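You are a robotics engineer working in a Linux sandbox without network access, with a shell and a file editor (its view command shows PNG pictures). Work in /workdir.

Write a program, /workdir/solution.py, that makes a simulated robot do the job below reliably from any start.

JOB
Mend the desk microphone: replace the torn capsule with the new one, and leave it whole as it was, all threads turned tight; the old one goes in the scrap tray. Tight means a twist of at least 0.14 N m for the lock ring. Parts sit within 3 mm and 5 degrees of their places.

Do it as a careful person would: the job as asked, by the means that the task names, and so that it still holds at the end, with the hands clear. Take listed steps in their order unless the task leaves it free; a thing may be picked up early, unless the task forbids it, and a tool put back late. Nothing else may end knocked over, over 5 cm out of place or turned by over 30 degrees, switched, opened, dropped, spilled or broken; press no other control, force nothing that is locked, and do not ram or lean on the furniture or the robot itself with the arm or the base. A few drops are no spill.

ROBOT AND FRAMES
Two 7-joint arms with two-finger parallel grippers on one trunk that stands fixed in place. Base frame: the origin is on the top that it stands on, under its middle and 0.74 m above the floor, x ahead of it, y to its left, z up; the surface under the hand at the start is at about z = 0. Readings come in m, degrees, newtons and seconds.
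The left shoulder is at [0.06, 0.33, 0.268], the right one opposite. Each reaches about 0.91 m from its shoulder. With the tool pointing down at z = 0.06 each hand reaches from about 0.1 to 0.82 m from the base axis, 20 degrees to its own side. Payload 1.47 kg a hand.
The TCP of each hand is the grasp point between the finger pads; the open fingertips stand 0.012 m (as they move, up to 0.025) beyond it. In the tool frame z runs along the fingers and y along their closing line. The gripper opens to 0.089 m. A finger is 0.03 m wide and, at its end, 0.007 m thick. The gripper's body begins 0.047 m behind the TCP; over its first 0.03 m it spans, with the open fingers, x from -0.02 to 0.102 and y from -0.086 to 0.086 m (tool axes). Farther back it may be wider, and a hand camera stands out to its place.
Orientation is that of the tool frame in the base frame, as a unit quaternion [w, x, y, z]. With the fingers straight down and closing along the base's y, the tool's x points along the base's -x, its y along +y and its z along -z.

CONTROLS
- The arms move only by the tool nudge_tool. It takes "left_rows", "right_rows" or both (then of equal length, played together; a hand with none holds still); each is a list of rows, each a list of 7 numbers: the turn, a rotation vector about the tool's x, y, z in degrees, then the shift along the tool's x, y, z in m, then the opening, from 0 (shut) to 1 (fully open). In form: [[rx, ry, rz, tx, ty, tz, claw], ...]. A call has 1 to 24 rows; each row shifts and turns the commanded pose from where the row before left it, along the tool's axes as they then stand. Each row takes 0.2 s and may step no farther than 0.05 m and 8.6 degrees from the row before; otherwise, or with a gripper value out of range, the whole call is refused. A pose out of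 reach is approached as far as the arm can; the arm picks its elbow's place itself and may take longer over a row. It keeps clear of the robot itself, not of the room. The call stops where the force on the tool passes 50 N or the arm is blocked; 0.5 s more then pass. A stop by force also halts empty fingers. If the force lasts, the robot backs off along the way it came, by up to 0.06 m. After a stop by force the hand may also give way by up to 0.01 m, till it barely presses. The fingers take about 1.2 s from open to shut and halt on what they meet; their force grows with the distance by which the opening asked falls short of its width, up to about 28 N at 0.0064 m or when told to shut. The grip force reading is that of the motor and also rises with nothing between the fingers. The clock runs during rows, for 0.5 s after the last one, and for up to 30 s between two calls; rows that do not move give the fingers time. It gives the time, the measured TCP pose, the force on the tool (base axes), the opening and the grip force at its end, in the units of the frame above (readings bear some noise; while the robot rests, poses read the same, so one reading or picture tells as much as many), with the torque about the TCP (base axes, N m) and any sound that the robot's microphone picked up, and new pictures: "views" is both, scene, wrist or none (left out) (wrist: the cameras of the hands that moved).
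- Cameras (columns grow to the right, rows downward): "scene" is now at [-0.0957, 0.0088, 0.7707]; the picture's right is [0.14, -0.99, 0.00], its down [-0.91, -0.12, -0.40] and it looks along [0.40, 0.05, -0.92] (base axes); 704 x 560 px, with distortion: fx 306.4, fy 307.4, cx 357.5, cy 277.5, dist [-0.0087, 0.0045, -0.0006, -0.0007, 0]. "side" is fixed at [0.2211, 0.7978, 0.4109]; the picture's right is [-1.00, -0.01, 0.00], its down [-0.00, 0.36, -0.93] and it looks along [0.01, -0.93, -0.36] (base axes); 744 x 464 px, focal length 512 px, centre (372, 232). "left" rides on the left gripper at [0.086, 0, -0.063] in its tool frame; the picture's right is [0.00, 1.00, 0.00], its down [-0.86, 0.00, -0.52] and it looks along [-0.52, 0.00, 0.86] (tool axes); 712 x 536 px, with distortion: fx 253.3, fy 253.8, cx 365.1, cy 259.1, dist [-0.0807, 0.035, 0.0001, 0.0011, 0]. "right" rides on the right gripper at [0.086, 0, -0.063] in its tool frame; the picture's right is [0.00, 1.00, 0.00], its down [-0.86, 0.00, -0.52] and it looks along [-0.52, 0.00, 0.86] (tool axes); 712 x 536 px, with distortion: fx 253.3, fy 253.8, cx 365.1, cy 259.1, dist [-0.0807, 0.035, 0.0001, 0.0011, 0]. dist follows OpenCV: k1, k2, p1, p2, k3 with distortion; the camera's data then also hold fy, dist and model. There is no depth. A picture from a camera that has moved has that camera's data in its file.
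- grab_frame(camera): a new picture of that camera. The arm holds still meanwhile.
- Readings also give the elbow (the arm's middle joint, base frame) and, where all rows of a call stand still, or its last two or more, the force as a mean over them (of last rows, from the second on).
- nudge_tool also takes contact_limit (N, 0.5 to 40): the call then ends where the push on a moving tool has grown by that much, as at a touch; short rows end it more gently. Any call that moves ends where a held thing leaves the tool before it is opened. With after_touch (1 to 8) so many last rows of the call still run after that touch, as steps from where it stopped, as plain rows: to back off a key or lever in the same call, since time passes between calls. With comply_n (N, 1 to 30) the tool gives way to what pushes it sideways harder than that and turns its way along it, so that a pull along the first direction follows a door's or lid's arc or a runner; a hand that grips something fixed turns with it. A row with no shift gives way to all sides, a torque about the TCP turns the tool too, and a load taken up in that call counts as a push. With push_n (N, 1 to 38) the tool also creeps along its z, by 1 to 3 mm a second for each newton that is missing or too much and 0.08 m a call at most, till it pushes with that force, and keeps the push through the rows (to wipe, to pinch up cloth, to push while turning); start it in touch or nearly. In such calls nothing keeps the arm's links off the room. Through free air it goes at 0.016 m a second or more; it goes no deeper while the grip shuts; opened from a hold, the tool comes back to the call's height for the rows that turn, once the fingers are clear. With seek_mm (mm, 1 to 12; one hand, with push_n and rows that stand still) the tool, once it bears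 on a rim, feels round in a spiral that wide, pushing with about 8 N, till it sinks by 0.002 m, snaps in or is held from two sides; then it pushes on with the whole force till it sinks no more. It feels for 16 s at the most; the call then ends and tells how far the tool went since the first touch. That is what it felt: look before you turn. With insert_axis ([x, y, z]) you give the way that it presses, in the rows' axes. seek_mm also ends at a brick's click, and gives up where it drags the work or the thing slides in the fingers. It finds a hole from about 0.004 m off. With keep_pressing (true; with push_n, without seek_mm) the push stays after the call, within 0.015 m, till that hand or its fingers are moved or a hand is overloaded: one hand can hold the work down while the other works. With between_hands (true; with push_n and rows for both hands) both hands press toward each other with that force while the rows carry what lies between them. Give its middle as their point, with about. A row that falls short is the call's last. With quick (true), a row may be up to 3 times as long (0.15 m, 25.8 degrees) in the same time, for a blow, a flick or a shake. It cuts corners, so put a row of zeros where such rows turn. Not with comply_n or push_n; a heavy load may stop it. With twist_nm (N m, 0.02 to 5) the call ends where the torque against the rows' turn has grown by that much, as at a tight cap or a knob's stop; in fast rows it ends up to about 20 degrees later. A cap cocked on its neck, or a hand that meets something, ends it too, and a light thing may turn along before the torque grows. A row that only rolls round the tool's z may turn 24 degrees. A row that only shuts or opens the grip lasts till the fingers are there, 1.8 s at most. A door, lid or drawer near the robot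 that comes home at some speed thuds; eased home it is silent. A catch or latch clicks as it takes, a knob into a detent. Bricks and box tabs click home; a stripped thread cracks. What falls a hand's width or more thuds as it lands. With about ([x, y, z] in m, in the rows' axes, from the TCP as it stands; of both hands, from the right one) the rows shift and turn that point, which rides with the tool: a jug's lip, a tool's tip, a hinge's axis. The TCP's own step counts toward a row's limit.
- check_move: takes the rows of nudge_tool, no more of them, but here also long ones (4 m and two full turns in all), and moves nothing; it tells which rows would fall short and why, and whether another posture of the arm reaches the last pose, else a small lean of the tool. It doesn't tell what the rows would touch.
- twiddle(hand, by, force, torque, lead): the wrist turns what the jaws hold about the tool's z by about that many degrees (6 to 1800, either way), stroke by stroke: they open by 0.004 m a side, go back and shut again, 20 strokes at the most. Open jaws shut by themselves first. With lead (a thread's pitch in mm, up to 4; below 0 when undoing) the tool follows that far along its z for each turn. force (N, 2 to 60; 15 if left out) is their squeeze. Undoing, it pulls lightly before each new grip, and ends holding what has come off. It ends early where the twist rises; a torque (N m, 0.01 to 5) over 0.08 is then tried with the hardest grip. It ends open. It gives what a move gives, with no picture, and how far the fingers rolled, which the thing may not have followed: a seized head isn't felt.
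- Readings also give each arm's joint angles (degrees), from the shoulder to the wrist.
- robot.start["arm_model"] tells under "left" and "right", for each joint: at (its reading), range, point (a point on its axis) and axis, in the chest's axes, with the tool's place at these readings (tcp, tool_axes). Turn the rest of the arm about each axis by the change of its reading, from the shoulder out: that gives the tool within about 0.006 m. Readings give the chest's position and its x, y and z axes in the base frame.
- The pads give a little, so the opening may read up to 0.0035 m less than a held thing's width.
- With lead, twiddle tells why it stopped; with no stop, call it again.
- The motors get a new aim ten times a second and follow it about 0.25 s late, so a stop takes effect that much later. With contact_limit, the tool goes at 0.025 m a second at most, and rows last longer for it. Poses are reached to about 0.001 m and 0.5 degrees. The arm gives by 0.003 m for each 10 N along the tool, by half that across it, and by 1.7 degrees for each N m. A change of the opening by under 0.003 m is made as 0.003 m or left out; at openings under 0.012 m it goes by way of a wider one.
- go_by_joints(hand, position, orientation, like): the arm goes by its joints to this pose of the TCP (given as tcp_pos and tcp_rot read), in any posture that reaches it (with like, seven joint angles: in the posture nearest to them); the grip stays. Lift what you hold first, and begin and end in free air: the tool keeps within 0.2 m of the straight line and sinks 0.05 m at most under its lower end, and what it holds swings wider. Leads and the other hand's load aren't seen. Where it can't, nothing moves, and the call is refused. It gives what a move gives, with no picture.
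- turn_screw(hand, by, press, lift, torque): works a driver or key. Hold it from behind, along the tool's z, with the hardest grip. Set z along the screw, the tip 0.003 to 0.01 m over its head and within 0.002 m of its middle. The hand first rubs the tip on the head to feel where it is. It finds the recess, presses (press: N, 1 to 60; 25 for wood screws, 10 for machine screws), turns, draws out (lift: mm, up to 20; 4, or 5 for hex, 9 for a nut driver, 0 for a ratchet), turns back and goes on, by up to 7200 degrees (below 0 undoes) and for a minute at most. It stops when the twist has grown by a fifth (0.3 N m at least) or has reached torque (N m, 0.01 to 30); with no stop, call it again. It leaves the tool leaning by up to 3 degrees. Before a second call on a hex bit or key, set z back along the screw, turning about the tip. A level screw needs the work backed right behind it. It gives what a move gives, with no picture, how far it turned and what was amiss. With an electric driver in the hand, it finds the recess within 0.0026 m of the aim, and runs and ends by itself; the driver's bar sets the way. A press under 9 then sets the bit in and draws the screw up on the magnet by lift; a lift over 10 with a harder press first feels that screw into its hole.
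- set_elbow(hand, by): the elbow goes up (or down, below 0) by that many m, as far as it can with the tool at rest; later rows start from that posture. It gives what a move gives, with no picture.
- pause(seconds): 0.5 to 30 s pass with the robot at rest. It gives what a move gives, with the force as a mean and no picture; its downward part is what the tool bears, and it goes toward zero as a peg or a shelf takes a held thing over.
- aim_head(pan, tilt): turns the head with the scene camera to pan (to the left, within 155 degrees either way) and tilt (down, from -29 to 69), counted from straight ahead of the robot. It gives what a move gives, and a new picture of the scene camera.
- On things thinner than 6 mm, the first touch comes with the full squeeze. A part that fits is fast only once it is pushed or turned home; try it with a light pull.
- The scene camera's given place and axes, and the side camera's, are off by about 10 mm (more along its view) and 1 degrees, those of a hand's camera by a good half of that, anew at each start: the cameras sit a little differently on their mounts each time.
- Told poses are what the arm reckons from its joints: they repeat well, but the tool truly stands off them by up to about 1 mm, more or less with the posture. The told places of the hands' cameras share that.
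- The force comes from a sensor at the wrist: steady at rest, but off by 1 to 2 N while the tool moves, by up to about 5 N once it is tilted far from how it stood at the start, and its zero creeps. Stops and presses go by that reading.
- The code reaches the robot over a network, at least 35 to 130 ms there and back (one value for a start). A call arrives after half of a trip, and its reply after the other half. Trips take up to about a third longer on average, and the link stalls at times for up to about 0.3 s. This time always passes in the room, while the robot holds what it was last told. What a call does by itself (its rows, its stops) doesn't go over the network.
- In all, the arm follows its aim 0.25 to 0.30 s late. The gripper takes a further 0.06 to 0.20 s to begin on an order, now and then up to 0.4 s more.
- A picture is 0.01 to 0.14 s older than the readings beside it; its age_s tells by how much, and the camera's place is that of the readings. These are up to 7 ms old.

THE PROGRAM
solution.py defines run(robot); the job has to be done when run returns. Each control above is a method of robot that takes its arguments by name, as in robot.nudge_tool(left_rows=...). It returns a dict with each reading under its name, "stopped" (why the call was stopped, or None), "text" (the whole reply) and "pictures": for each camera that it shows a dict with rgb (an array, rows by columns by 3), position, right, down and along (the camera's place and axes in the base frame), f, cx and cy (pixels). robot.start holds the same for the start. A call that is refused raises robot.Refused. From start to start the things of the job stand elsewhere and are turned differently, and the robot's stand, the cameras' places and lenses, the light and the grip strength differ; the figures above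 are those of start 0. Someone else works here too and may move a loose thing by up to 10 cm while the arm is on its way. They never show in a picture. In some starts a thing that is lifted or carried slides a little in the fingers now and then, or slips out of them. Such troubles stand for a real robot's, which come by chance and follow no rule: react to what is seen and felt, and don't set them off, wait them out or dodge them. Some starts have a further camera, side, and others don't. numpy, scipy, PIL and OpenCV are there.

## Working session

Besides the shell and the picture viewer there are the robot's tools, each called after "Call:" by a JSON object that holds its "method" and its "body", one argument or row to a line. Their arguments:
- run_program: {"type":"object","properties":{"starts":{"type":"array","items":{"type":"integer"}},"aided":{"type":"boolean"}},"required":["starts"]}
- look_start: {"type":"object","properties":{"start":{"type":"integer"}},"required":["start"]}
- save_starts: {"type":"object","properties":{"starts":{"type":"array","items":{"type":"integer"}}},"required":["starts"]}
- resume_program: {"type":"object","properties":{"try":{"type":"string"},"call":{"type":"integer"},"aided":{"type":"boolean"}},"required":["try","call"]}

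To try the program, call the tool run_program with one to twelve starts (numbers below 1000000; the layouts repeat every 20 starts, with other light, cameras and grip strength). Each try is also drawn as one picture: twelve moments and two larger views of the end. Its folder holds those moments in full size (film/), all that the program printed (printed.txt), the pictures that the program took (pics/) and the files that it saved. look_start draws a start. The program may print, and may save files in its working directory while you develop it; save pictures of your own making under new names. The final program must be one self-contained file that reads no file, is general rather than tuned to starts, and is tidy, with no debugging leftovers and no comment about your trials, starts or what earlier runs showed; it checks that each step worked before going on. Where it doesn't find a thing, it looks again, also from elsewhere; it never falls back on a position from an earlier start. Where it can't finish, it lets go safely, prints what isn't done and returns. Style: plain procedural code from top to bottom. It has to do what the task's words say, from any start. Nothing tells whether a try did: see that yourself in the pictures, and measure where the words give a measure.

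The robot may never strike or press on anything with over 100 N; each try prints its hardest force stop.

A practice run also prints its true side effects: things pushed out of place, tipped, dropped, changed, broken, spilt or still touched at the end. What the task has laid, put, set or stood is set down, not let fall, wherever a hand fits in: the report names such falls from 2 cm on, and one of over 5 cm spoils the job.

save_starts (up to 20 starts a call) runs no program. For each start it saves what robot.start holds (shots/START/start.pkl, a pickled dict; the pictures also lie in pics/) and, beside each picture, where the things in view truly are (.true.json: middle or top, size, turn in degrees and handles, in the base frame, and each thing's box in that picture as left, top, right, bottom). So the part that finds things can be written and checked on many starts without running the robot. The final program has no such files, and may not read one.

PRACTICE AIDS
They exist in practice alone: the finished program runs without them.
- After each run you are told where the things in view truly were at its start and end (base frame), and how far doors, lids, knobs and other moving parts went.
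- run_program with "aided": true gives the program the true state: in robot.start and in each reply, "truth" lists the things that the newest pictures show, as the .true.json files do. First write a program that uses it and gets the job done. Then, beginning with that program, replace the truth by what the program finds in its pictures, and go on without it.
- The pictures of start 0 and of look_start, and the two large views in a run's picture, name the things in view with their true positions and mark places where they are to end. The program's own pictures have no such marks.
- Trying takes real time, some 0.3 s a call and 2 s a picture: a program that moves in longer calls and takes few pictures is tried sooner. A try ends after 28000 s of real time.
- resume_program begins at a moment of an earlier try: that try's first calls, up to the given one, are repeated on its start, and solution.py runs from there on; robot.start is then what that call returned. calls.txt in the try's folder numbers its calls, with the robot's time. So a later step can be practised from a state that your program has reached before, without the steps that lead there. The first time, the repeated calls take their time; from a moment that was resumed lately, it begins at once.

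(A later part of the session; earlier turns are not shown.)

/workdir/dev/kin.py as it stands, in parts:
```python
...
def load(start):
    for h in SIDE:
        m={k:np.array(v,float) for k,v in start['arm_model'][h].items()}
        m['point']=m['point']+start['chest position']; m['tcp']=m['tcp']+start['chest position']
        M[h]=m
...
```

View /workdir/my/m1.png

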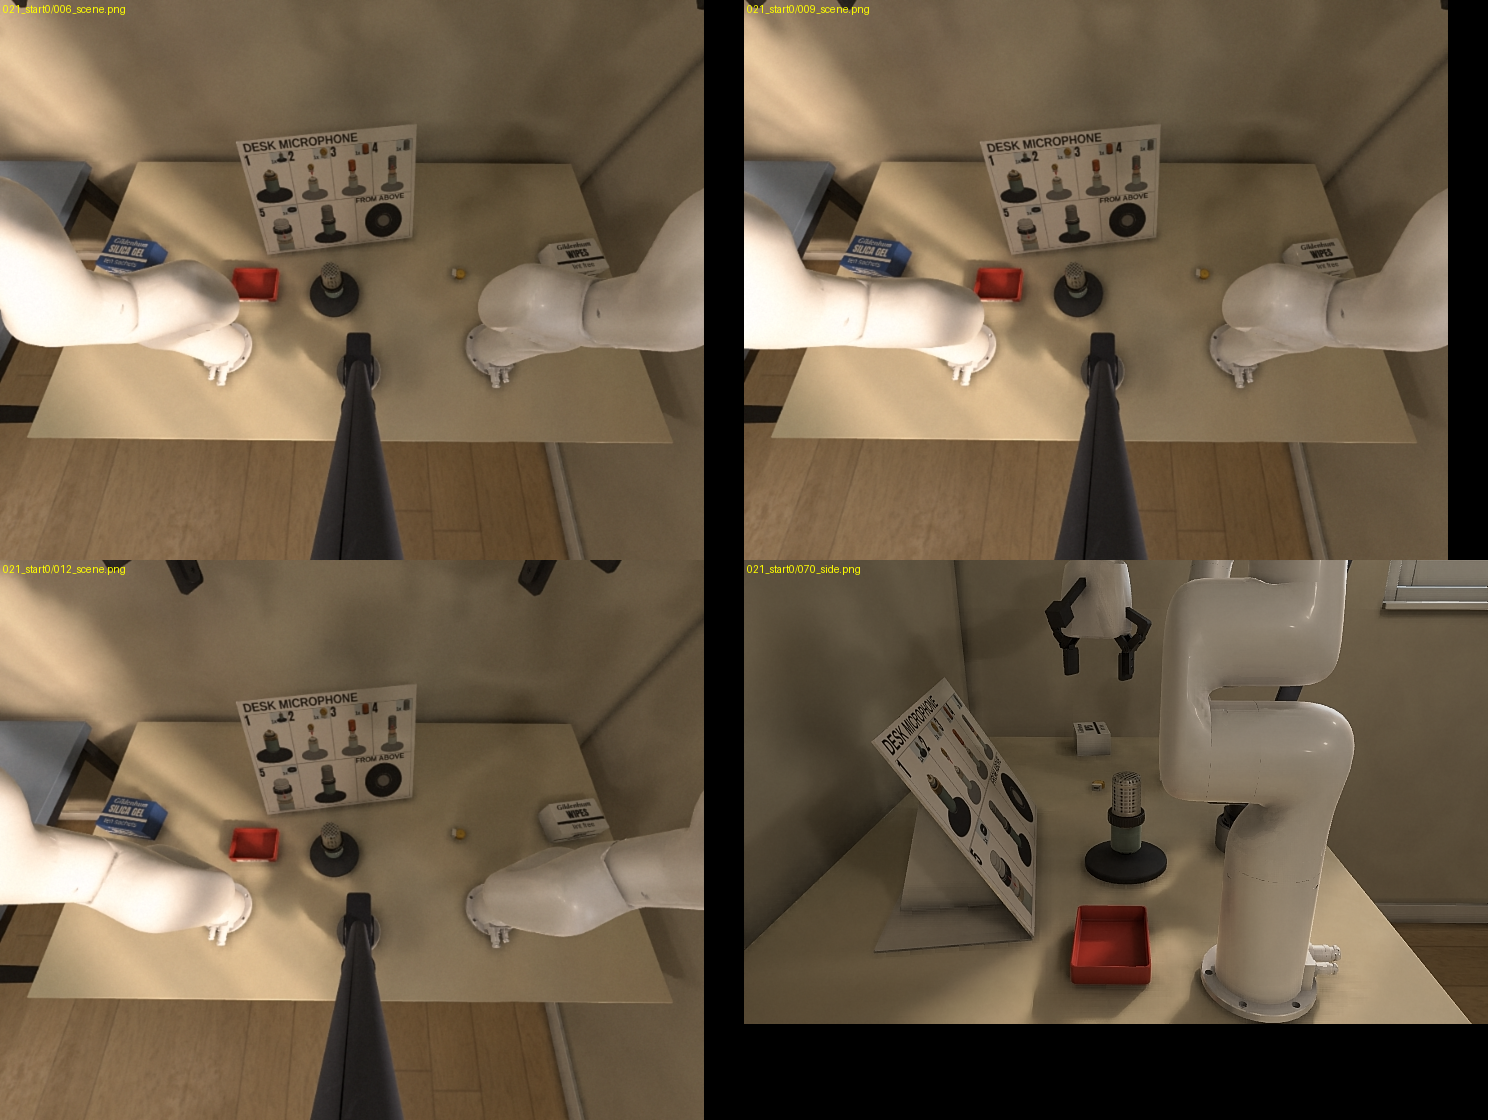

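```bash
cd /workdir
cat > main.py <<'E'
"""Mend the desk microphone: take it apart, scrap the torn capsule, fit the new one, close it again."""
import cv2
import numpy as np
from scipy.spatial.transform import Rotation

RING, GRILLE, SCREEN = 'lock ring', 'mesh grille', 'pop screen'
NEW, TORN = 'new capsule', 'torn capsule'
MIC, TRAY, LEAFLET = 'microphone body', 'scrap tray', 'microphone leaflet'

# Sizes in m. hold: the TCP over the part's foot in a grip from above. seat: the foot's height on the
# microphone. waist: where, from its foot, a part that lies on its side is taken.
PARTS = {
    RING: dict(width=0.057, height=0.016, hold=0.030, seat=0.077, waist=0.008),
    GRILLE: dict(width=0.044, height=0.066, hold=0.044, seat=0.086, waist=0.033),
    SCREEN: dict(width=0.037, height=0.050, hold=0.036, seat=0.092, waist=0.025),
    NEW: dict(width=0.028, height=0.038, hold=0.037, seat=0.098, waist=0.024),
    TORN: dict(width=0.028, height=0.038, hold=0.037, seat=0.098, waist=0.024),
}
CAPSULE_THICKNESS = 0.012
PITCH = 0.001
THREAD_LENGTH = 0.003
TIGHT = 0.21                        # N m, half as much again as the job asks for
FULL_OPENING = 0.089
HOVER = 0.215                       # TCP height at which a held part clears the whole microphone
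LEAN_TO_TAKE, LEAN_TO_STAND = -55, 35   # a quarter turn between them stands a lying part up
UP = np.array([0.0, 0.0, 1.0])
SIDE = {'right': 1, 'left': -1}

bot = {}        # the robot, its last readings, the hand at work and what that holds
things = {}     # name -> pos (on the table, z = 0), yaw and, for the parts, lying


class Trouble(Exception):
    """A step did not work out."""


class Dropped(Trouble):
    """The held part has left the fingers."""


# ---------------------------------------------------------------- geometry

def heading(yaw):
    return np.array([np.cos(np.radians(yaw)), np.sin(np.radians(yaw)), 0.0])


def bearing(vector):
    return np.degrees(np.arctan2(vector[1], vector[0]))


def tool(yaw, lean=0):
    """Fingers down, the hand camera looking along yaw; a lean above 0 puts the camera underneath."""
    return Rotation.from_euler('ZY', [yaw, -lean], degrees=True).as_matrix() @ np.diag([-1.0, 1.0, -1.0])


def at_height(p, z):
    return np.array([p[0], p[1], z])


def fingertip(opening):
    """How far the fingertips stand beyond the TCP."""
    return np.sqrt(0.055 ** 2 - (opening / 2 - 0.009) ** 2) - 0.030


def other(hand):
    return 'left' if hand == 'right' else 'right'


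def shoulder(hand):
    return at_height(bot['arms'][hand]['point'][0], 0)


def chain(hand, q):
    """Points on the joints' axes, those axes, and the tool's pose, for the joint angles q."""
    arm = bot['arms'][hand]
    turns = Rotation.from_rotvec(arm['axis'] * (q - arm['at'])[:, None], degrees=True).as_matrix()
    R, shift, points, axes = np.eye(3), np.zeros(3), [], []
    for turn, axis, point in zip(turns, arm['axis'], arm['point']):
        points.append(R @ point + shift)
        axes.append(R @ axis)
        shift = shift + R @ (point - turn @ point)
        R = R @ turn
    return np.array(points), np.array(axes), R @ arm['tcp'] + shift, R @ arm['tool_axes'].T


def posture(hand, p, R, q=None):
    """Joint angles for a tool pose, near q or else with the elbow up; None if out of reach."""
    if q is None:
        way = bearing(p - shoulder(hand))
        roll = (way - bearing(np.cross(R[:, 1], UP))) % 360 - 180
        q = np.array([SIDE[hand] * way, 0, 0, 120, 0, 60, SIDE[hand] * roll])
    low, high = bot['arms'][hand]['range'].T
    willing = np.array([1, 1, 0.03, 1, 1, 1, 1])
    for _ in range(20):
        points, axes, p_now, R_now = chain(hand, q)
        error = np.r_[p - p_now, 0.2 * Rotation.from_matrix(R @ R_now.T).as_rotvec()]
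        if np.linalg.norm(error) < 0.0005:
            return q
        J = np.vstack([np.cross(axes, p_now - points).T, 0.2 * axes.T]) * willing
        step = willing * np.degrees(J.T @ np.linalg.solve(J @ J.T + 1e-4 * np.eye(6), error))
        q = np.clip(q + step / max(1, np.abs(step).max() / 30), low + 3, high - 3)
    return None


# ---------------------------------------------------------------- what is in the way

def shoulder_posts(hand, turn):
    """An arm's column and the housing that stands out from its inner side."""
    base = shoulder(hand)
    bulge = base + 0.07 * heading(SIDE[hand] * (turn + 90))
    return [(*base[:2], 0.055, 0, 0.33), (*bulge[:2], 0.055, 0.2, 0.36)]


def thing_posts(name):
    """A thing as upright cylinders: x, y, radius, bottom, top."""
    thing = things[name]
    pos, along, across = thing['pos'], heading(thing['yaw']), heading(thing['yaw'] + 90)
    if name == MIC:
        return [(*pos[:2], 0.066, 0, 0.02), (*pos[:2], 0.029, 0, 0.152)]
    if name == TRAY:
        return [(*(pos + a * along + b * across)[:2], 0.028, 0, 0.025)
                for a in (-0.04, 0, 0.04) for b in (-0.025, 0.025)]
    if name == LEAFLET:
        return [(*(pos + a * along + b * across)[:2], 0.03, 0, min(0.27, 1.4 * b + 0.035))
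                for a in np.linspace(-0.19, 0.19, 11) for b in (0.025, 0.06, 0.095, 0.13, 0.17)]
    part = PARTS[name]
    if thing['lying']:
        return [(*pos[:2], np.hypot(part['width'], part['height']) / 2, 0, part['width'])]
    return [(*pos[:2], part['width'] / 2, 0, part['height'])]


def posts(hand, but=None):
    """All that a hand has to keep clear of: the mast, the resting arm and the things on the table."""
    found = [(0, 0, 0.04, 0, 0.12), (-0.025, 0, 0.035, 0, 0.2), (-0.05, 0, 0.035, 0, 0.35), (-0.09, 0, 0.05, 0, 0.9)]
    found += shoulder_posts(other(hand), 70)
    found.append((*rest_pose(other(hand), 70)[0][:2], 0.11, 0.66, 1.0))
    found += bot['clutter']
    for name in things:
        if name != but:
            found += thing_posts(name)
    return found


def clearance(hand, q, obstacles, opening, load=False):
    """The least gap between the obstacles and the hand, the wrist and the forearm."""
    points, _, p, R = chain(hand, q)
    finger, knuckle = opening / 2 + 0.004, opening / 2 + 0.024
    balls = [(x, s * y, z, r) for s in (-1, 1) for x, y, z, r in (
        (0.007, finger, 0.006, 0.01), (-0.007, finger, 0.006, 0.01), (0, knuckle, -0.03, 0.018),
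        (0, 0.025, -0.085, 0.038), (0.082, 0.028, -0.07, 0.022))]
    balls += [(0.05, 0, -0.11, 0.02), (0, 0, -0.14, 0.042), (0, 0, -0.19, 0.045), (0, 0, -0.25, 0.05)]
    if load:
        balls.append((0, 0, 0.018, 0.03))
    balls = np.array(balls)
    forearm = points[5] + np.outer([0, 0.25, 0.5], points[3] - points[5])
    centres = np.vstack([p + balls[:, :3] @ R.T, forearm])
    radii = np.r_[balls[:, 3], 0.065, 0.055, 0.055]
    post = np.array(obstacles + shoulder_posts(hand, q[0]))
    aside = np.linalg.norm(centres[:, None, :2] - post[:, :2], axis=2) - post[:, 2]
    beyond = np.maximum(post[:, 3] - centres[:, 2:], centres[:, 2:] - post[:, 4])
    gap = np.hypot(np.maximum(aside, 0), np.maximum(beyond, 0)) + np.minimum(np.maximum(aside, beyond), 0)
    walls = np.minimum(0.66 - centres[:, 0], 0.62 - np.abs(centres[:, 1]))
    return (np.minimum(gap.min(axis=1), walls) - radii).min()


def ease(hand, p, R, top, but=None, opening=0.07):
    """How freely a hand comes straight down from top to a pose: up to 0.03, below 0 if it can't."""
    obstacles = posts(hand, but)
    low, high = bot['arms'][hand]['range'].T
    q, worst = None, 0.03
    for z in np.linspace(top, p[2], 3):
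        q = posture(hand, at_height(p, z), R, q)
        if q is None:
            return -1
        slack = min((q - low).min(), (high - q).min(), abs(q[5]) - 6, q[3] - 30)
        worst = min(worst, clearance(hand, q, obstacles, opening), 0.002 * (slack - 3))
        if worst < 0:
            break
    return worst


def easiest(options, rate, enough=0.02):
    """The first option that is rated enough, else the best that can be done at all, else None."""
    best, best_rating = None, 0.004
    for option in options:
        rating = rate(option)
        if rating >= enough:
            return option
        if rating > best_rating:
            best, best_rating = option, rating
    return best


def yaws_for(hand, p, step=30):
    """Yaws of a hand over p, those first that leave its wrist the most play."""
    middle = bearing(p - shoulder(hand)) + 180
    return [middle + turn for turn in sorted(range(-150, 151, step), key=abs)]


def bare_spots(hand, near, but=None):
    """Places on the table with room around them, in the hand's good reach, the nearest first."""
    spots = np.array([(x, y, 0) for x in np.arange(0.08, 0.56, 0.03) for y in np.arange(-0.42, 0.43, 0.03)])
    post = np.array([post for post in posts(hand, but) + shoulder_posts(hand, 0) if post[3] < 0.1])
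    room = (np.linalg.norm(spots[:, None, :2] - post[:, :2], axis=2) - post[:, 2]).min(axis=1)
    reach = np.linalg.norm(spots - shoulder(hand), axis=1)
    cost = np.linalg.norm(spots - near, axis=1) + 10 * np.maximum(0, 0.09 - room)
    return [spots[i] for i in np.argsort(cost) if room[i] > 0.045 and 0.26 < reach[i] < 0.62]


# ---------------------------------------------------------------- moving

def reading(name):
    return np.array(bot['reply'][bot['hand'] + '_' + name], float)


def pose():
    w, x, y, z = reading('tcp_rot')
    return reading('tcp_pos'), Rotation.from_quat([x, y, z, w]).as_matrix()


def act(control, **arguments):
    """Call a control, keep its readings, and notice when the held part is gone."""
    bot['reply'] = getattr(bot['robot'], control)(**arguments)
    held = bot['held']
    if held and reading('opening') < 0.004:
        bot['held'] = None
        raise Dropped('the %s slipped out of the fingers' % held['name'])
    return bot['reply']


def nudge(rows, **options):
    """Play rows (turn and shift) with the present grip; tells why they were stopped, if they were."""
    rows = [[*map(float, row), bot['claw'][bot['hand']]] for row in rows]
    for first in range(0, len(rows), 24):
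        stopped = act('nudge_tool', **{bot['hand'] + '_rows': rows[first:first + 24]}, **options)['stopped']
        if stopped:
            return stopped
    return None


def stay(rows, **options):
    return nudge([[0] * 6] * rows, **options)


def move(p, R=None, step=0.04, **options):
    """Go straight to a pose. Tells whether something stopped the hand on the way."""
    p0, R0 = pose()
    turn = np.zeros(3) if R is None else Rotation.from_matrix(R0.T @ R).as_rotvec(degrees=True)
    count = int(max(np.linalg.norm(p - p0) / step, np.linalg.norm(turn) / 8)) + 1
    turned = R0 @ Rotation.from_rotvec(np.outer(np.arange(count), turn) / count, degrees=True).as_matrix()
    stopped = nudge([[*turn / count, *R_row.T @ (p - p0) / count] for R_row in turned], **options)
    if not options and (stopped or np.linalg.norm(pose()[0] - p) > 0.008):
        raise Trouble('the %s hand was held up on its way' % bot['hand'])
    return bool(stopped)


def rise(z):
    p = pose()[0]
    if p[2] < z - 0.005:
        move(at_height(p, z))


def roll(degrees, lead=0.0, step=20, **options):
    count = int(np.ceil(abs(degrees) / step))
    return nudge([[0, 0, degrees / count, 0, 0, lead * degrees / 360 / count]] * count, **options)


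def jaws(opening, **options):
    """Open or shut the fingers; gives the opening that they come to."""
    bot['claw'][bot['hand']] = float(min(1.0, opening / FULL_OPENING))
    stay(1, **options)
    return float(reading('opening'))


def swing(q):
    """Go by the joints to the posture q."""
    p, R = chain(bot['hand'], q)[2:]
    x, y, z, w = Rotation.from_matrix(R).as_quat()
    try:
        act('go_by_joints', hand=bot['hand'], position=p.tolist(), orientation=[w, x, y, z], like=q.tolist())
    except bot['robot'].Refused as refusal:
        raise Trouble('the %s arm found no way (%s)' % (bot['hand'], refusal))
    if np.linalg.norm(pose()[0] - p) > 0.01:
        raise Trouble('the %s arm was held up on its way' % bot['hand'])


def routes(hand, q, p, R):
    """Ways from the posture q to a pose, as a height to rise to and the postures to pass; low ones first."""
    p0, R0 = chain(hand, q)[2:]
    goal = posture(hand, p, R)
    if goal is None:
        return
    for height in (0, 0.14, HOVER, 0.3):
        first = posture(hand, at_height(p0, max(p0[2], height)), R0, q)
        last = posture(hand, at_height(p, max(p[2], height)), R, goal)
        if first is None or last is None:
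            continue
        yield height, [first, last]
        middle = (first + last) / 2
        p_mid, R_mid = chain(hand, middle)[2:]
        inward = heading(bearing(shoulder(hand) - p_mid))
        for shift in (0.05 * UP, 0.1 * inward, 0.1 * inward + 0.08 * UP, 0.2 * inward, -0.08 * inward):
            by_way = posture(hand, p_mid + shift, R_mid, middle)
            if by_way is not None:
                yield height, [first, by_way, last]


def travel(p, R):
    """Take the hand through free air to a pose, by a route that keeps clear of everything."""
    hand = bot['hand']
    obstacles, opening = posts(hand), float(reading('opening'))

    def gap(route):
        stops = route[1]
        way = [a + (b - a) * part for a, b in zip(stops, stops[1:]) for part in np.linspace(0, 1, 13)]
        gaps = [clearance(hand, q, obstacles, opening, bot['held']) for q in way]
        sag = min(chain(hand, q)[2][2] for q in way) - 0.06
        return min(min(gaps) + max(0, 0.02 - min(gaps[0], gaps[-1], 0.02 + min(gaps[0], gaps[-1]) * 0)) * 0.6, 0.02 + sag)

    route = easiest(routes(hand, reading('joint angles'), p, R), gap, enough=0.017)
    if route is None:
        raise Trouble('the %s hand has no clear way' % hand)
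    rise(route[0])
    for q in route[1][1:]:
        swing(q)
    if route[0] > p[2]:
        move(p, R)


def rest_pose(hand, inward):
    """High over the arm's own shoulder, turned by so many degrees toward the middle."""
    way = SIDE[hand] * inward
    return shoulder(hand) + 0.27 * heading(way) + 0.68 * UP, tool(way + 180)


def rest(hand, inward):
    bot['hand'] = hand
    if pose()[0][2] < 0.6:
        travel(*rest_pose(hand, 25))
    if np.linalg.norm(pose()[0] - rest_pose(hand, inward)[0]) > 0.02:
        swing(posture(hand, *rest_pose(hand, inward)))


def use(hand):
    """Put this hand to work; the other one rests with its shoulder housing turned away from the work."""
    if bot['working'] != hand:
        rest(hand, 25) if bot['working'] is None else (rest(other(hand), 0), rest(hand, 25))
        bot['hand'] = hand
        travel(shoulder(hand) + 0.33 * heading(25 * SIDE[hand]) + 0.33 * UP, tool(25 * SIDE[hand] + 180))
        rest(other(hand), 70)
    bot['hand'] = bot['working'] = hand


def both_rest():
    if bot['working']:
        rest(other(bot['working']), 25)
        rest(bot['working'], 25)
    bot['working'] = None
E
```

```text
(no output)
```

```bash
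cd /workdir; python3 - <<'E'
s=open('main.py').read()
a=s.index("def travel(p, R):")
s=s[:a]+'''def travel(p, R):
    """Take the hand through free air to a pose, by a route that keeps clear of everything."""
    hand = bot['hand']
    obstacles, opening = posts(hand) + [(0, 0, 2, -1, 0)], float(reading('opening'))

    def gap(route):
        stops = route[1]
        return min(clearance(hand, a + (b - a) * part, obstacles, opening, bot['held'])
                   for a, b in zip(stops, stops[1:]) for part in np.linspace(0, 1, 13))

    route = easiest(routes(hand, reading('joint angles'), p, R), gap, enough=0.014, least=-0.004)
    if route is None:
        raise Trouble('the %s hand has no clear way' % hand)
    rise(route[0])
    for q in route[1][1:]:
        swing(q)
    if route[0] > p[2]:
        move(p, R)


def rest_pose(hand, inward):
    """High over the arm's own shoulder, turned by so many degrees toward the middle."""
    way = SIDE[hand] * inward
    return shoulder(hand) + 0.27 * heading(way) + 0.68 * UP, tool(way + 180)


def rest(hand, inward=25):
    bot['hand'] = hand
    p, R = rest_pose(hand, inward)
    if pose()[0][2] < 0.6:
        travel(p, R)
    elif np.linalg.norm(pose()[0] - p) > 0.02:
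        swing(posture(hand, p, R))


def use(hand):
    """Put a hand to work; the other one rests with its shoulder housing turned away from the table."""
    if bot['working'] != hand:
        rest(other(hand))
        rest(hand)
        rest(other(hand), 70)
    bot['hand'] = bot['working'] = hand


def hands():
    """Both hands, the one that works on the microphone first."""
    return [bot['fitter'], other(bot['fitter'])]


# ---------------------------------------------------------------- seeing (stubs)

# ---------------------------------------------------------------- taking and putting down

def look_from_above(name):
    """Fly over a thing with the hand at work and measure it."""
    hand = bot['hand']
    pos = things[name]['pos']
    views = [(at_height(pos + aside * heading(bearing(pos - shoulder(hand))), HOVER), tool(yaw))
             for aside in (0, -0.06, 0.06, -0.12) for yaw in yaws_for(hand, pos)]
    view = easiest(views, lambda view: ease(hand, *view, HOVER))
    if view is None:
        raise Trouble('no view of the %s' % name)
    travel(*view)
    measure(name)


def grips_from_above(hand, name, pos, yaw, lying):
    """Poses in which a hand that points down holds a part that stands or lies so on the table."""
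    part = PARTS[name]
    if lying:
        p = at_height(pos, max(0.002, part['width'] / 2 - 0.014) + fingertip(part['width']))
    else:
        p = at_height(pos, part['hold'])
    yaws = yaws_for(hand, p)
    if lying or name in (NEW, TORN):
        yaws = sorted((yaw, yaw + 180), key=lambda option: -np.cos(np.radians(option - yaws[0])))
    return [(p, tool(option)) for option in yaws]


def leaning_grip(name, pos, yaw):
    """The pose that takes a lying part from its head's side, the fingers' low corners just off the table."""
    R = tool(yaw, LEAN_TO_TAKE)
    return at_height(pos, 0.0015) - R @ [-0.015, 0, fingertip(PARTS[name]['width'])], R


def rate_on_table(hand, name):
    return lambda grip: ease(hand, *grip, HOVER, but=name, opening=PARTS[name]['width'] + 0.022)


def close_on(name, width):
    """Shut the fingers and check that they have met this part."""
    opening = jaws(0)
    if abs(opening - width) > 0.003:
        jaws(min(FULL_OPENING, max(width, opening) + 0.02))
        return False
    return True


def take_from_table(name, grips):
    """Take a part by the easiest of grips(thing), after a close look that shows it still there."""
    hand, part = bot['hand'], PARTS[name]
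    for _ in range(4):
        before = dict(things[name])
        grip = easiest(grips(before), rate_on_table(hand, name))
        if grip is None:
            raise Trouble('the %s hand cannot get at the %s' % (hand, name))
        width = CAPSULE_THICKNESS if name in (NEW, TORN) and not before['lying'] else part['width']
        opening = min(FULL_OPENING, part['width'] + 0.026)
        jaws(opening)
        yaw = bearing(np.cross(grip[1][:, 1], UP))
        close_view = (at_height(before['pos'], part['height'] + 0.07), tool(yaw))
        if ease(hand, *close_view, HOVER) > 0.004:
            travel(*close_view)
            measure(name)
        else:
            look_from_above(name)
        now = things[name]
        if np.linalg.norm(now['pos'] - before['pos']) > 0.015 or now['lying'] != before['lying']:
            if now['lying'] != before['lying']:
                raise Trouble('the %s has toppled' % name)
            continue
        p, R = max(grips(now), key=lambda option: np.trace(option[1].T @ grip[1]))
        if abs(R[2, 2]) < 0.9:
            travel(p + 0.07 * UP, R)
        move(at_height(p, p[2] + min(0.03, part['height'])), R)
        blocked = move(p, R, contact_limit=4) and pose()[0][2] > p[2] + 0.003
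        if not blocked and close_on(name, width):
            p, R = pose()
            bot['held'] = dict(name=name, foot=R.T @ (now['pos'] - p))
            del things[name]
            move(p + 0.05 * UP)
            return
        rise(0.13)
    raise Trouble('the %s could not be gripped' % name)


def put_down(p, R, yaw, lying=False):
    """Lower the held part until it bears at about this pose, let go and draw the hand up."""
    name = bot['held']['name']
    travel(p + 0.06 * UP, R)
    move(p + 0.02 * UP, R)
    for limit in (2, 4):
        if move(p - 0.012 * UP, R, step=0.01, contact_limit=limit) and pose()[0][2] < p[2] + 0.003:
            break
    bot['held'] = None
    jaws(min(FULL_OPENING, PARTS[name]['width'] + 0.022))
    rise(PARTS[name]['height'] + 0.07)


def set_aside(near):
    """Stand the part that is held from above on a bare place of the table."""
    hand, name = bot['hand'], bot['held']['name']
    options = ((at_height(spot, PARTS[name]['hold']), tool(yaw))
               for spot in bare_spots(hand, near)[:40] for yaw in yaws_for(hand, spot, 50)[:3])
    p, R = easiest(options, rate_on_table(hand, name)) or (None, None)
    if p is None:
        raise Trouble('no room for the %s' % name)
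    yaw = bearing(np.cross(R[:, 1], UP))
    put_down(p, R, yaw)
    things[name] = dict(pos=at_height(p, 0), yaw=yaw, lying=False)
'''
s=s.replace('''def easiest(options, rate, enough=0.02):
    """The first option that is rated enough, else the best that can be done at all, else None."""
    best, best_rating = None, 0.004
''','''def easiest(options, rate, enough=0.02, least=0.004):
    """The first option that is rated enough, else the best that can be done at all, else None."""
    best, best_rating = None, least
''')
open('main.py','w').write(s)
E
cat > dev/layouts.py <<'E'
import json,glob,pickle,sys,numpy as np
sys.path.insert(0,'/workdir')
import main as m
def truth(i):
    T={}
    for f in glob.glob(f'/workdir/shots/{i}/pics/*.true.json'):
        d=json.load(open(f)); d=d if isinstance(d,list) else d.get('things',d)
        for t in d:
            if 'centre' in t: T[t['name']]=t
    return T
def leaflet(t):
    yaw=t['yaw']; n=m.heading(yaw+90)
    return dict(pos=m.at_height(np.array(t['centre'])-n*t['size'][1]/2,0),yaw=yaw)
def setup(i):
    s=pickle.load(open(f'/workdir/shots/{i}/start.pkl','rb')); T=truth(i)
    m.bot.update(arms={},clutter=[],held=None,reply=s)
    for h in m.SIDE:
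        a={k:np.array(v,float) for k,v in s['arm_model'][h].items()}
        a['point']+=s['chest position']; a['tcp']+=s['chest position']; m.bot['arms'][h]=a
    m.things.clear()
    P=lambda n: m.at_height(T[n]['centre'],0)
    m.things[m.MIC]=dict(pos=P(m.MIC),yaw=T[m.MIC]['yaw'])
    m.things[m.TRAY]=dict(pos=P(m.TRAY),yaw=T[m.TRAY]['yaw']) if m.TRAY in T else dict(pos=np.array([.225,.23,0]),yaw=-90)
    m.things[m.LEAFLET]=leaflet(T[m.LEAFLET])
    u=T[m.NEW]['yaw']-90
    m.things[m.NEW]=dict(pos=P(m.NEW)+0.005*m.heading(u),yaw=u,lying=True)
    return T
if __name__=='__main__':
    import time
    for i in range(20):
        T=setup(i); t0=time.time()
        out=f'{i:2d} '
        mic=m.things[m.MIC]; new=m.things[m.NEW]
        for h in ('right','left'):
            mid=m.yaws_for(h,mic['pos'])[0]
            e=[m.ease(h,m.at_height(mic['pos'],.107),m.tool(mid+d),m.HOVER,but=m.MIC,opening=.075) for d in range(-165,166,15)]
            out+=h[0]+':'+''.join('#' if v>.019 else '+' if v>.004 else '.' for v in e)
            f=lambda g: max(m.rate_on_table(h,m.NEW)(x) for x in g)
            tray=max(m.ease(h,m.at_height(m.things[m.TRAY]['pos'],.04),m.tool(y),.12,but=m.TRAY,opening=.03) for y in m.yaws_for(h,m.things[m.TRAY]['pos']))
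            bl=max(m.ease(h,m.at_height(mic['pos'],.135),m.tool(mic['yaw']+d),m.HOVER,but=m.MIC,opening=.04) for d in (0,180))
            out+=' bl%4.0f new%4.0f/%4.0f tray%4.0f  '%tuple(max(-9,1000*v) for v in (bl,f(m.grips_from_above(h,m.NEW,new['pos'],new['yaw'],True)),f([m.leaning_grip(m.NEW,new['pos'],new['yaw'])]),tray))
        print(out,'%.1fs'%(time.time()-t0))
E
python3 dev/layouts.py; grep -A12 '"new capsule"' shots/0/pics/000_scene.true.json | tr -d ' \n' | cut -c1-900
```

```text
 0 r:+#####################+ bl  30 new  -4/   2 tray  30  l:+#####################+ bl  30 new  30/  -9 tray  -9   0.2s
 1 r:+#####################+ bl  30 new  -5/   2 tray  30  l:+#####################+ bl  30 new  30/  30 tray  -9   0.2s
 2 r:+#####################+ bl  30 new  -9/   0 tray  30  l:+#####################+ bl  30 new  30/  -9 tray   1   0.2s
 3 r:+#####################+ bl  30 new  -9/  -9 tray  30  l:+#####################+ bl  30 new  30/  -9 tray  -9   0.2s
 4 r:+++++++++++++++++++++++ bl  18 new  30/   1 tray  30  l:+#####################+ bl  30 new  21/  -1 tray  15   0.2s
 5 r:+#####################+ bl  30 new  -9/  -9 tray  30  l:+#####################+ bl  30 new  10/  11 tray  -9   0.2s
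 6 r:+#####################+ bl  30 new  -9/  -1 tray  30  l:+#####################+ bl  30 new  30/  -1 tray  -4   0.2s
 7 r:+#####################+ bl  30 new  -9/  -9 tray  -9  l:+#####################+ bl  30 new   2/  25 tray  -5   0.2s
 8 r:+########+......+#####+ bl  30 new  27/  -9 tray  -9  l:....................... bl  -9 new  28/  -9 tray  -9   0.2s
 9 r:+#####################+ bl  30 new  -6/  -9 tray  30  l:+#####################+ bl  30 new  30/  30 tray  15   0.2s
10 r:....................... bl  -5 new   5/  -9 tray  30  l:+#####################+ bl  30 new  30/  -5 tray  -9   0.2s
11 r:+#####################+ bl  30 new  15/   6 tray  30  l:+#####################+ bl  30 new  30/   4 tray  28   0.2s
12 r:+#####+++.......+#++##+ bl  18 new   4/  -9 tray  30  l:....................... bl  -1 new   4/  -9 tray  14   0.2s
13 r:+#####################+ bl  30 new  -8/  -9 tray  30  l:+#####################+ bl  30 new  29/  21 tray  15   0.2s
14 r:+#####################+ bl  30 new  30/  26 tray  -9  l:+++++++++++++++++++++++ bl  14 new  30/  -9 tray  -9   0.2s
15 r:+#####################+ bl  30 new  -9/  -9 tray  30  l:+#####################+ bl  30 new  22/  -9 tray  -9   0.2s
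16 r:+#####################+ bl  26 new  -6/  -8 tray  30  l:+#####################+ bl  30 new  30/  -9 tray  -9   0.2s
17 r:+#####################+ bl  30 new  30/  17 tray  30  l:+#####################+ bl  30 new  17/  14 tray   2   0.2s
18 r:+#####################+ bl  30 new  24/  -9 tray  30  l:+#####################+ bl  30 new  30/  -9 tray  -9   0.2s
19 r:+#####################+ bl  30 new  -9/   4 tray  30  l:+#####################+ bl  30 new  29/  -9 tray  13   0.2s
{"time_s":0.0,"things":[{"name":"microphonebody","centre":[0.206,0.066,0.053],"size":[0.132,0.132,0.106],"yaw":-37.0,"tilt":0,"foot_top_z":[0.0,0.106],"box":[329,268,378,313]},{"name":"meshgrille","centre":[0.206,0.066,0.119],"size":[0.049,0.049,0.066],"yaw":-37.0,"tilt":0,"foot_top_z":[0.086,0.152],"box":[343,257,362,284]},{"name":"newcapsule","centre":[0.264,-0.273,0.007],"size":[0.028,0.014,0.038],"yaw":-11.0,"tilt":92,"foot_top_z":[-0.001,0.014],"box":[473,279,488,291]},{"name":"lockring","centre":[0.206,0.066,0.085],"size":[0.057,0.057,0.016],"yaw":-37.0,"tilt":0,"foot_top_z":[0.077,0.093],"box":[341,269,365,289]},{"name":"scraptray","top":[0.225,0.28,0.003],"size":[0.108,0.078],"yaw":-90.0},{"name":"microphoneleaflet","centre":[0.447,0.067,0.133],"size":[0.42,0.193,0.265],"yaw":-82.0,"tilt":0,"foot_top_z":[0.0,0.265],"box":[277,128,456,243]},{"name":"scraptray","centre":[0.225,0.28
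```

```bash
cd /workdir && ls && wc -l main.py dev/*.py
```

```text
dev
main.py
my
pics
runs
shots
solution.py
start0
  467 main.py
   94 dev/base.py
   30 dev/kin.py
   42 dev/layouts.py
   15 dev/mont.py
    7 dev/tab.py
  655 total
```

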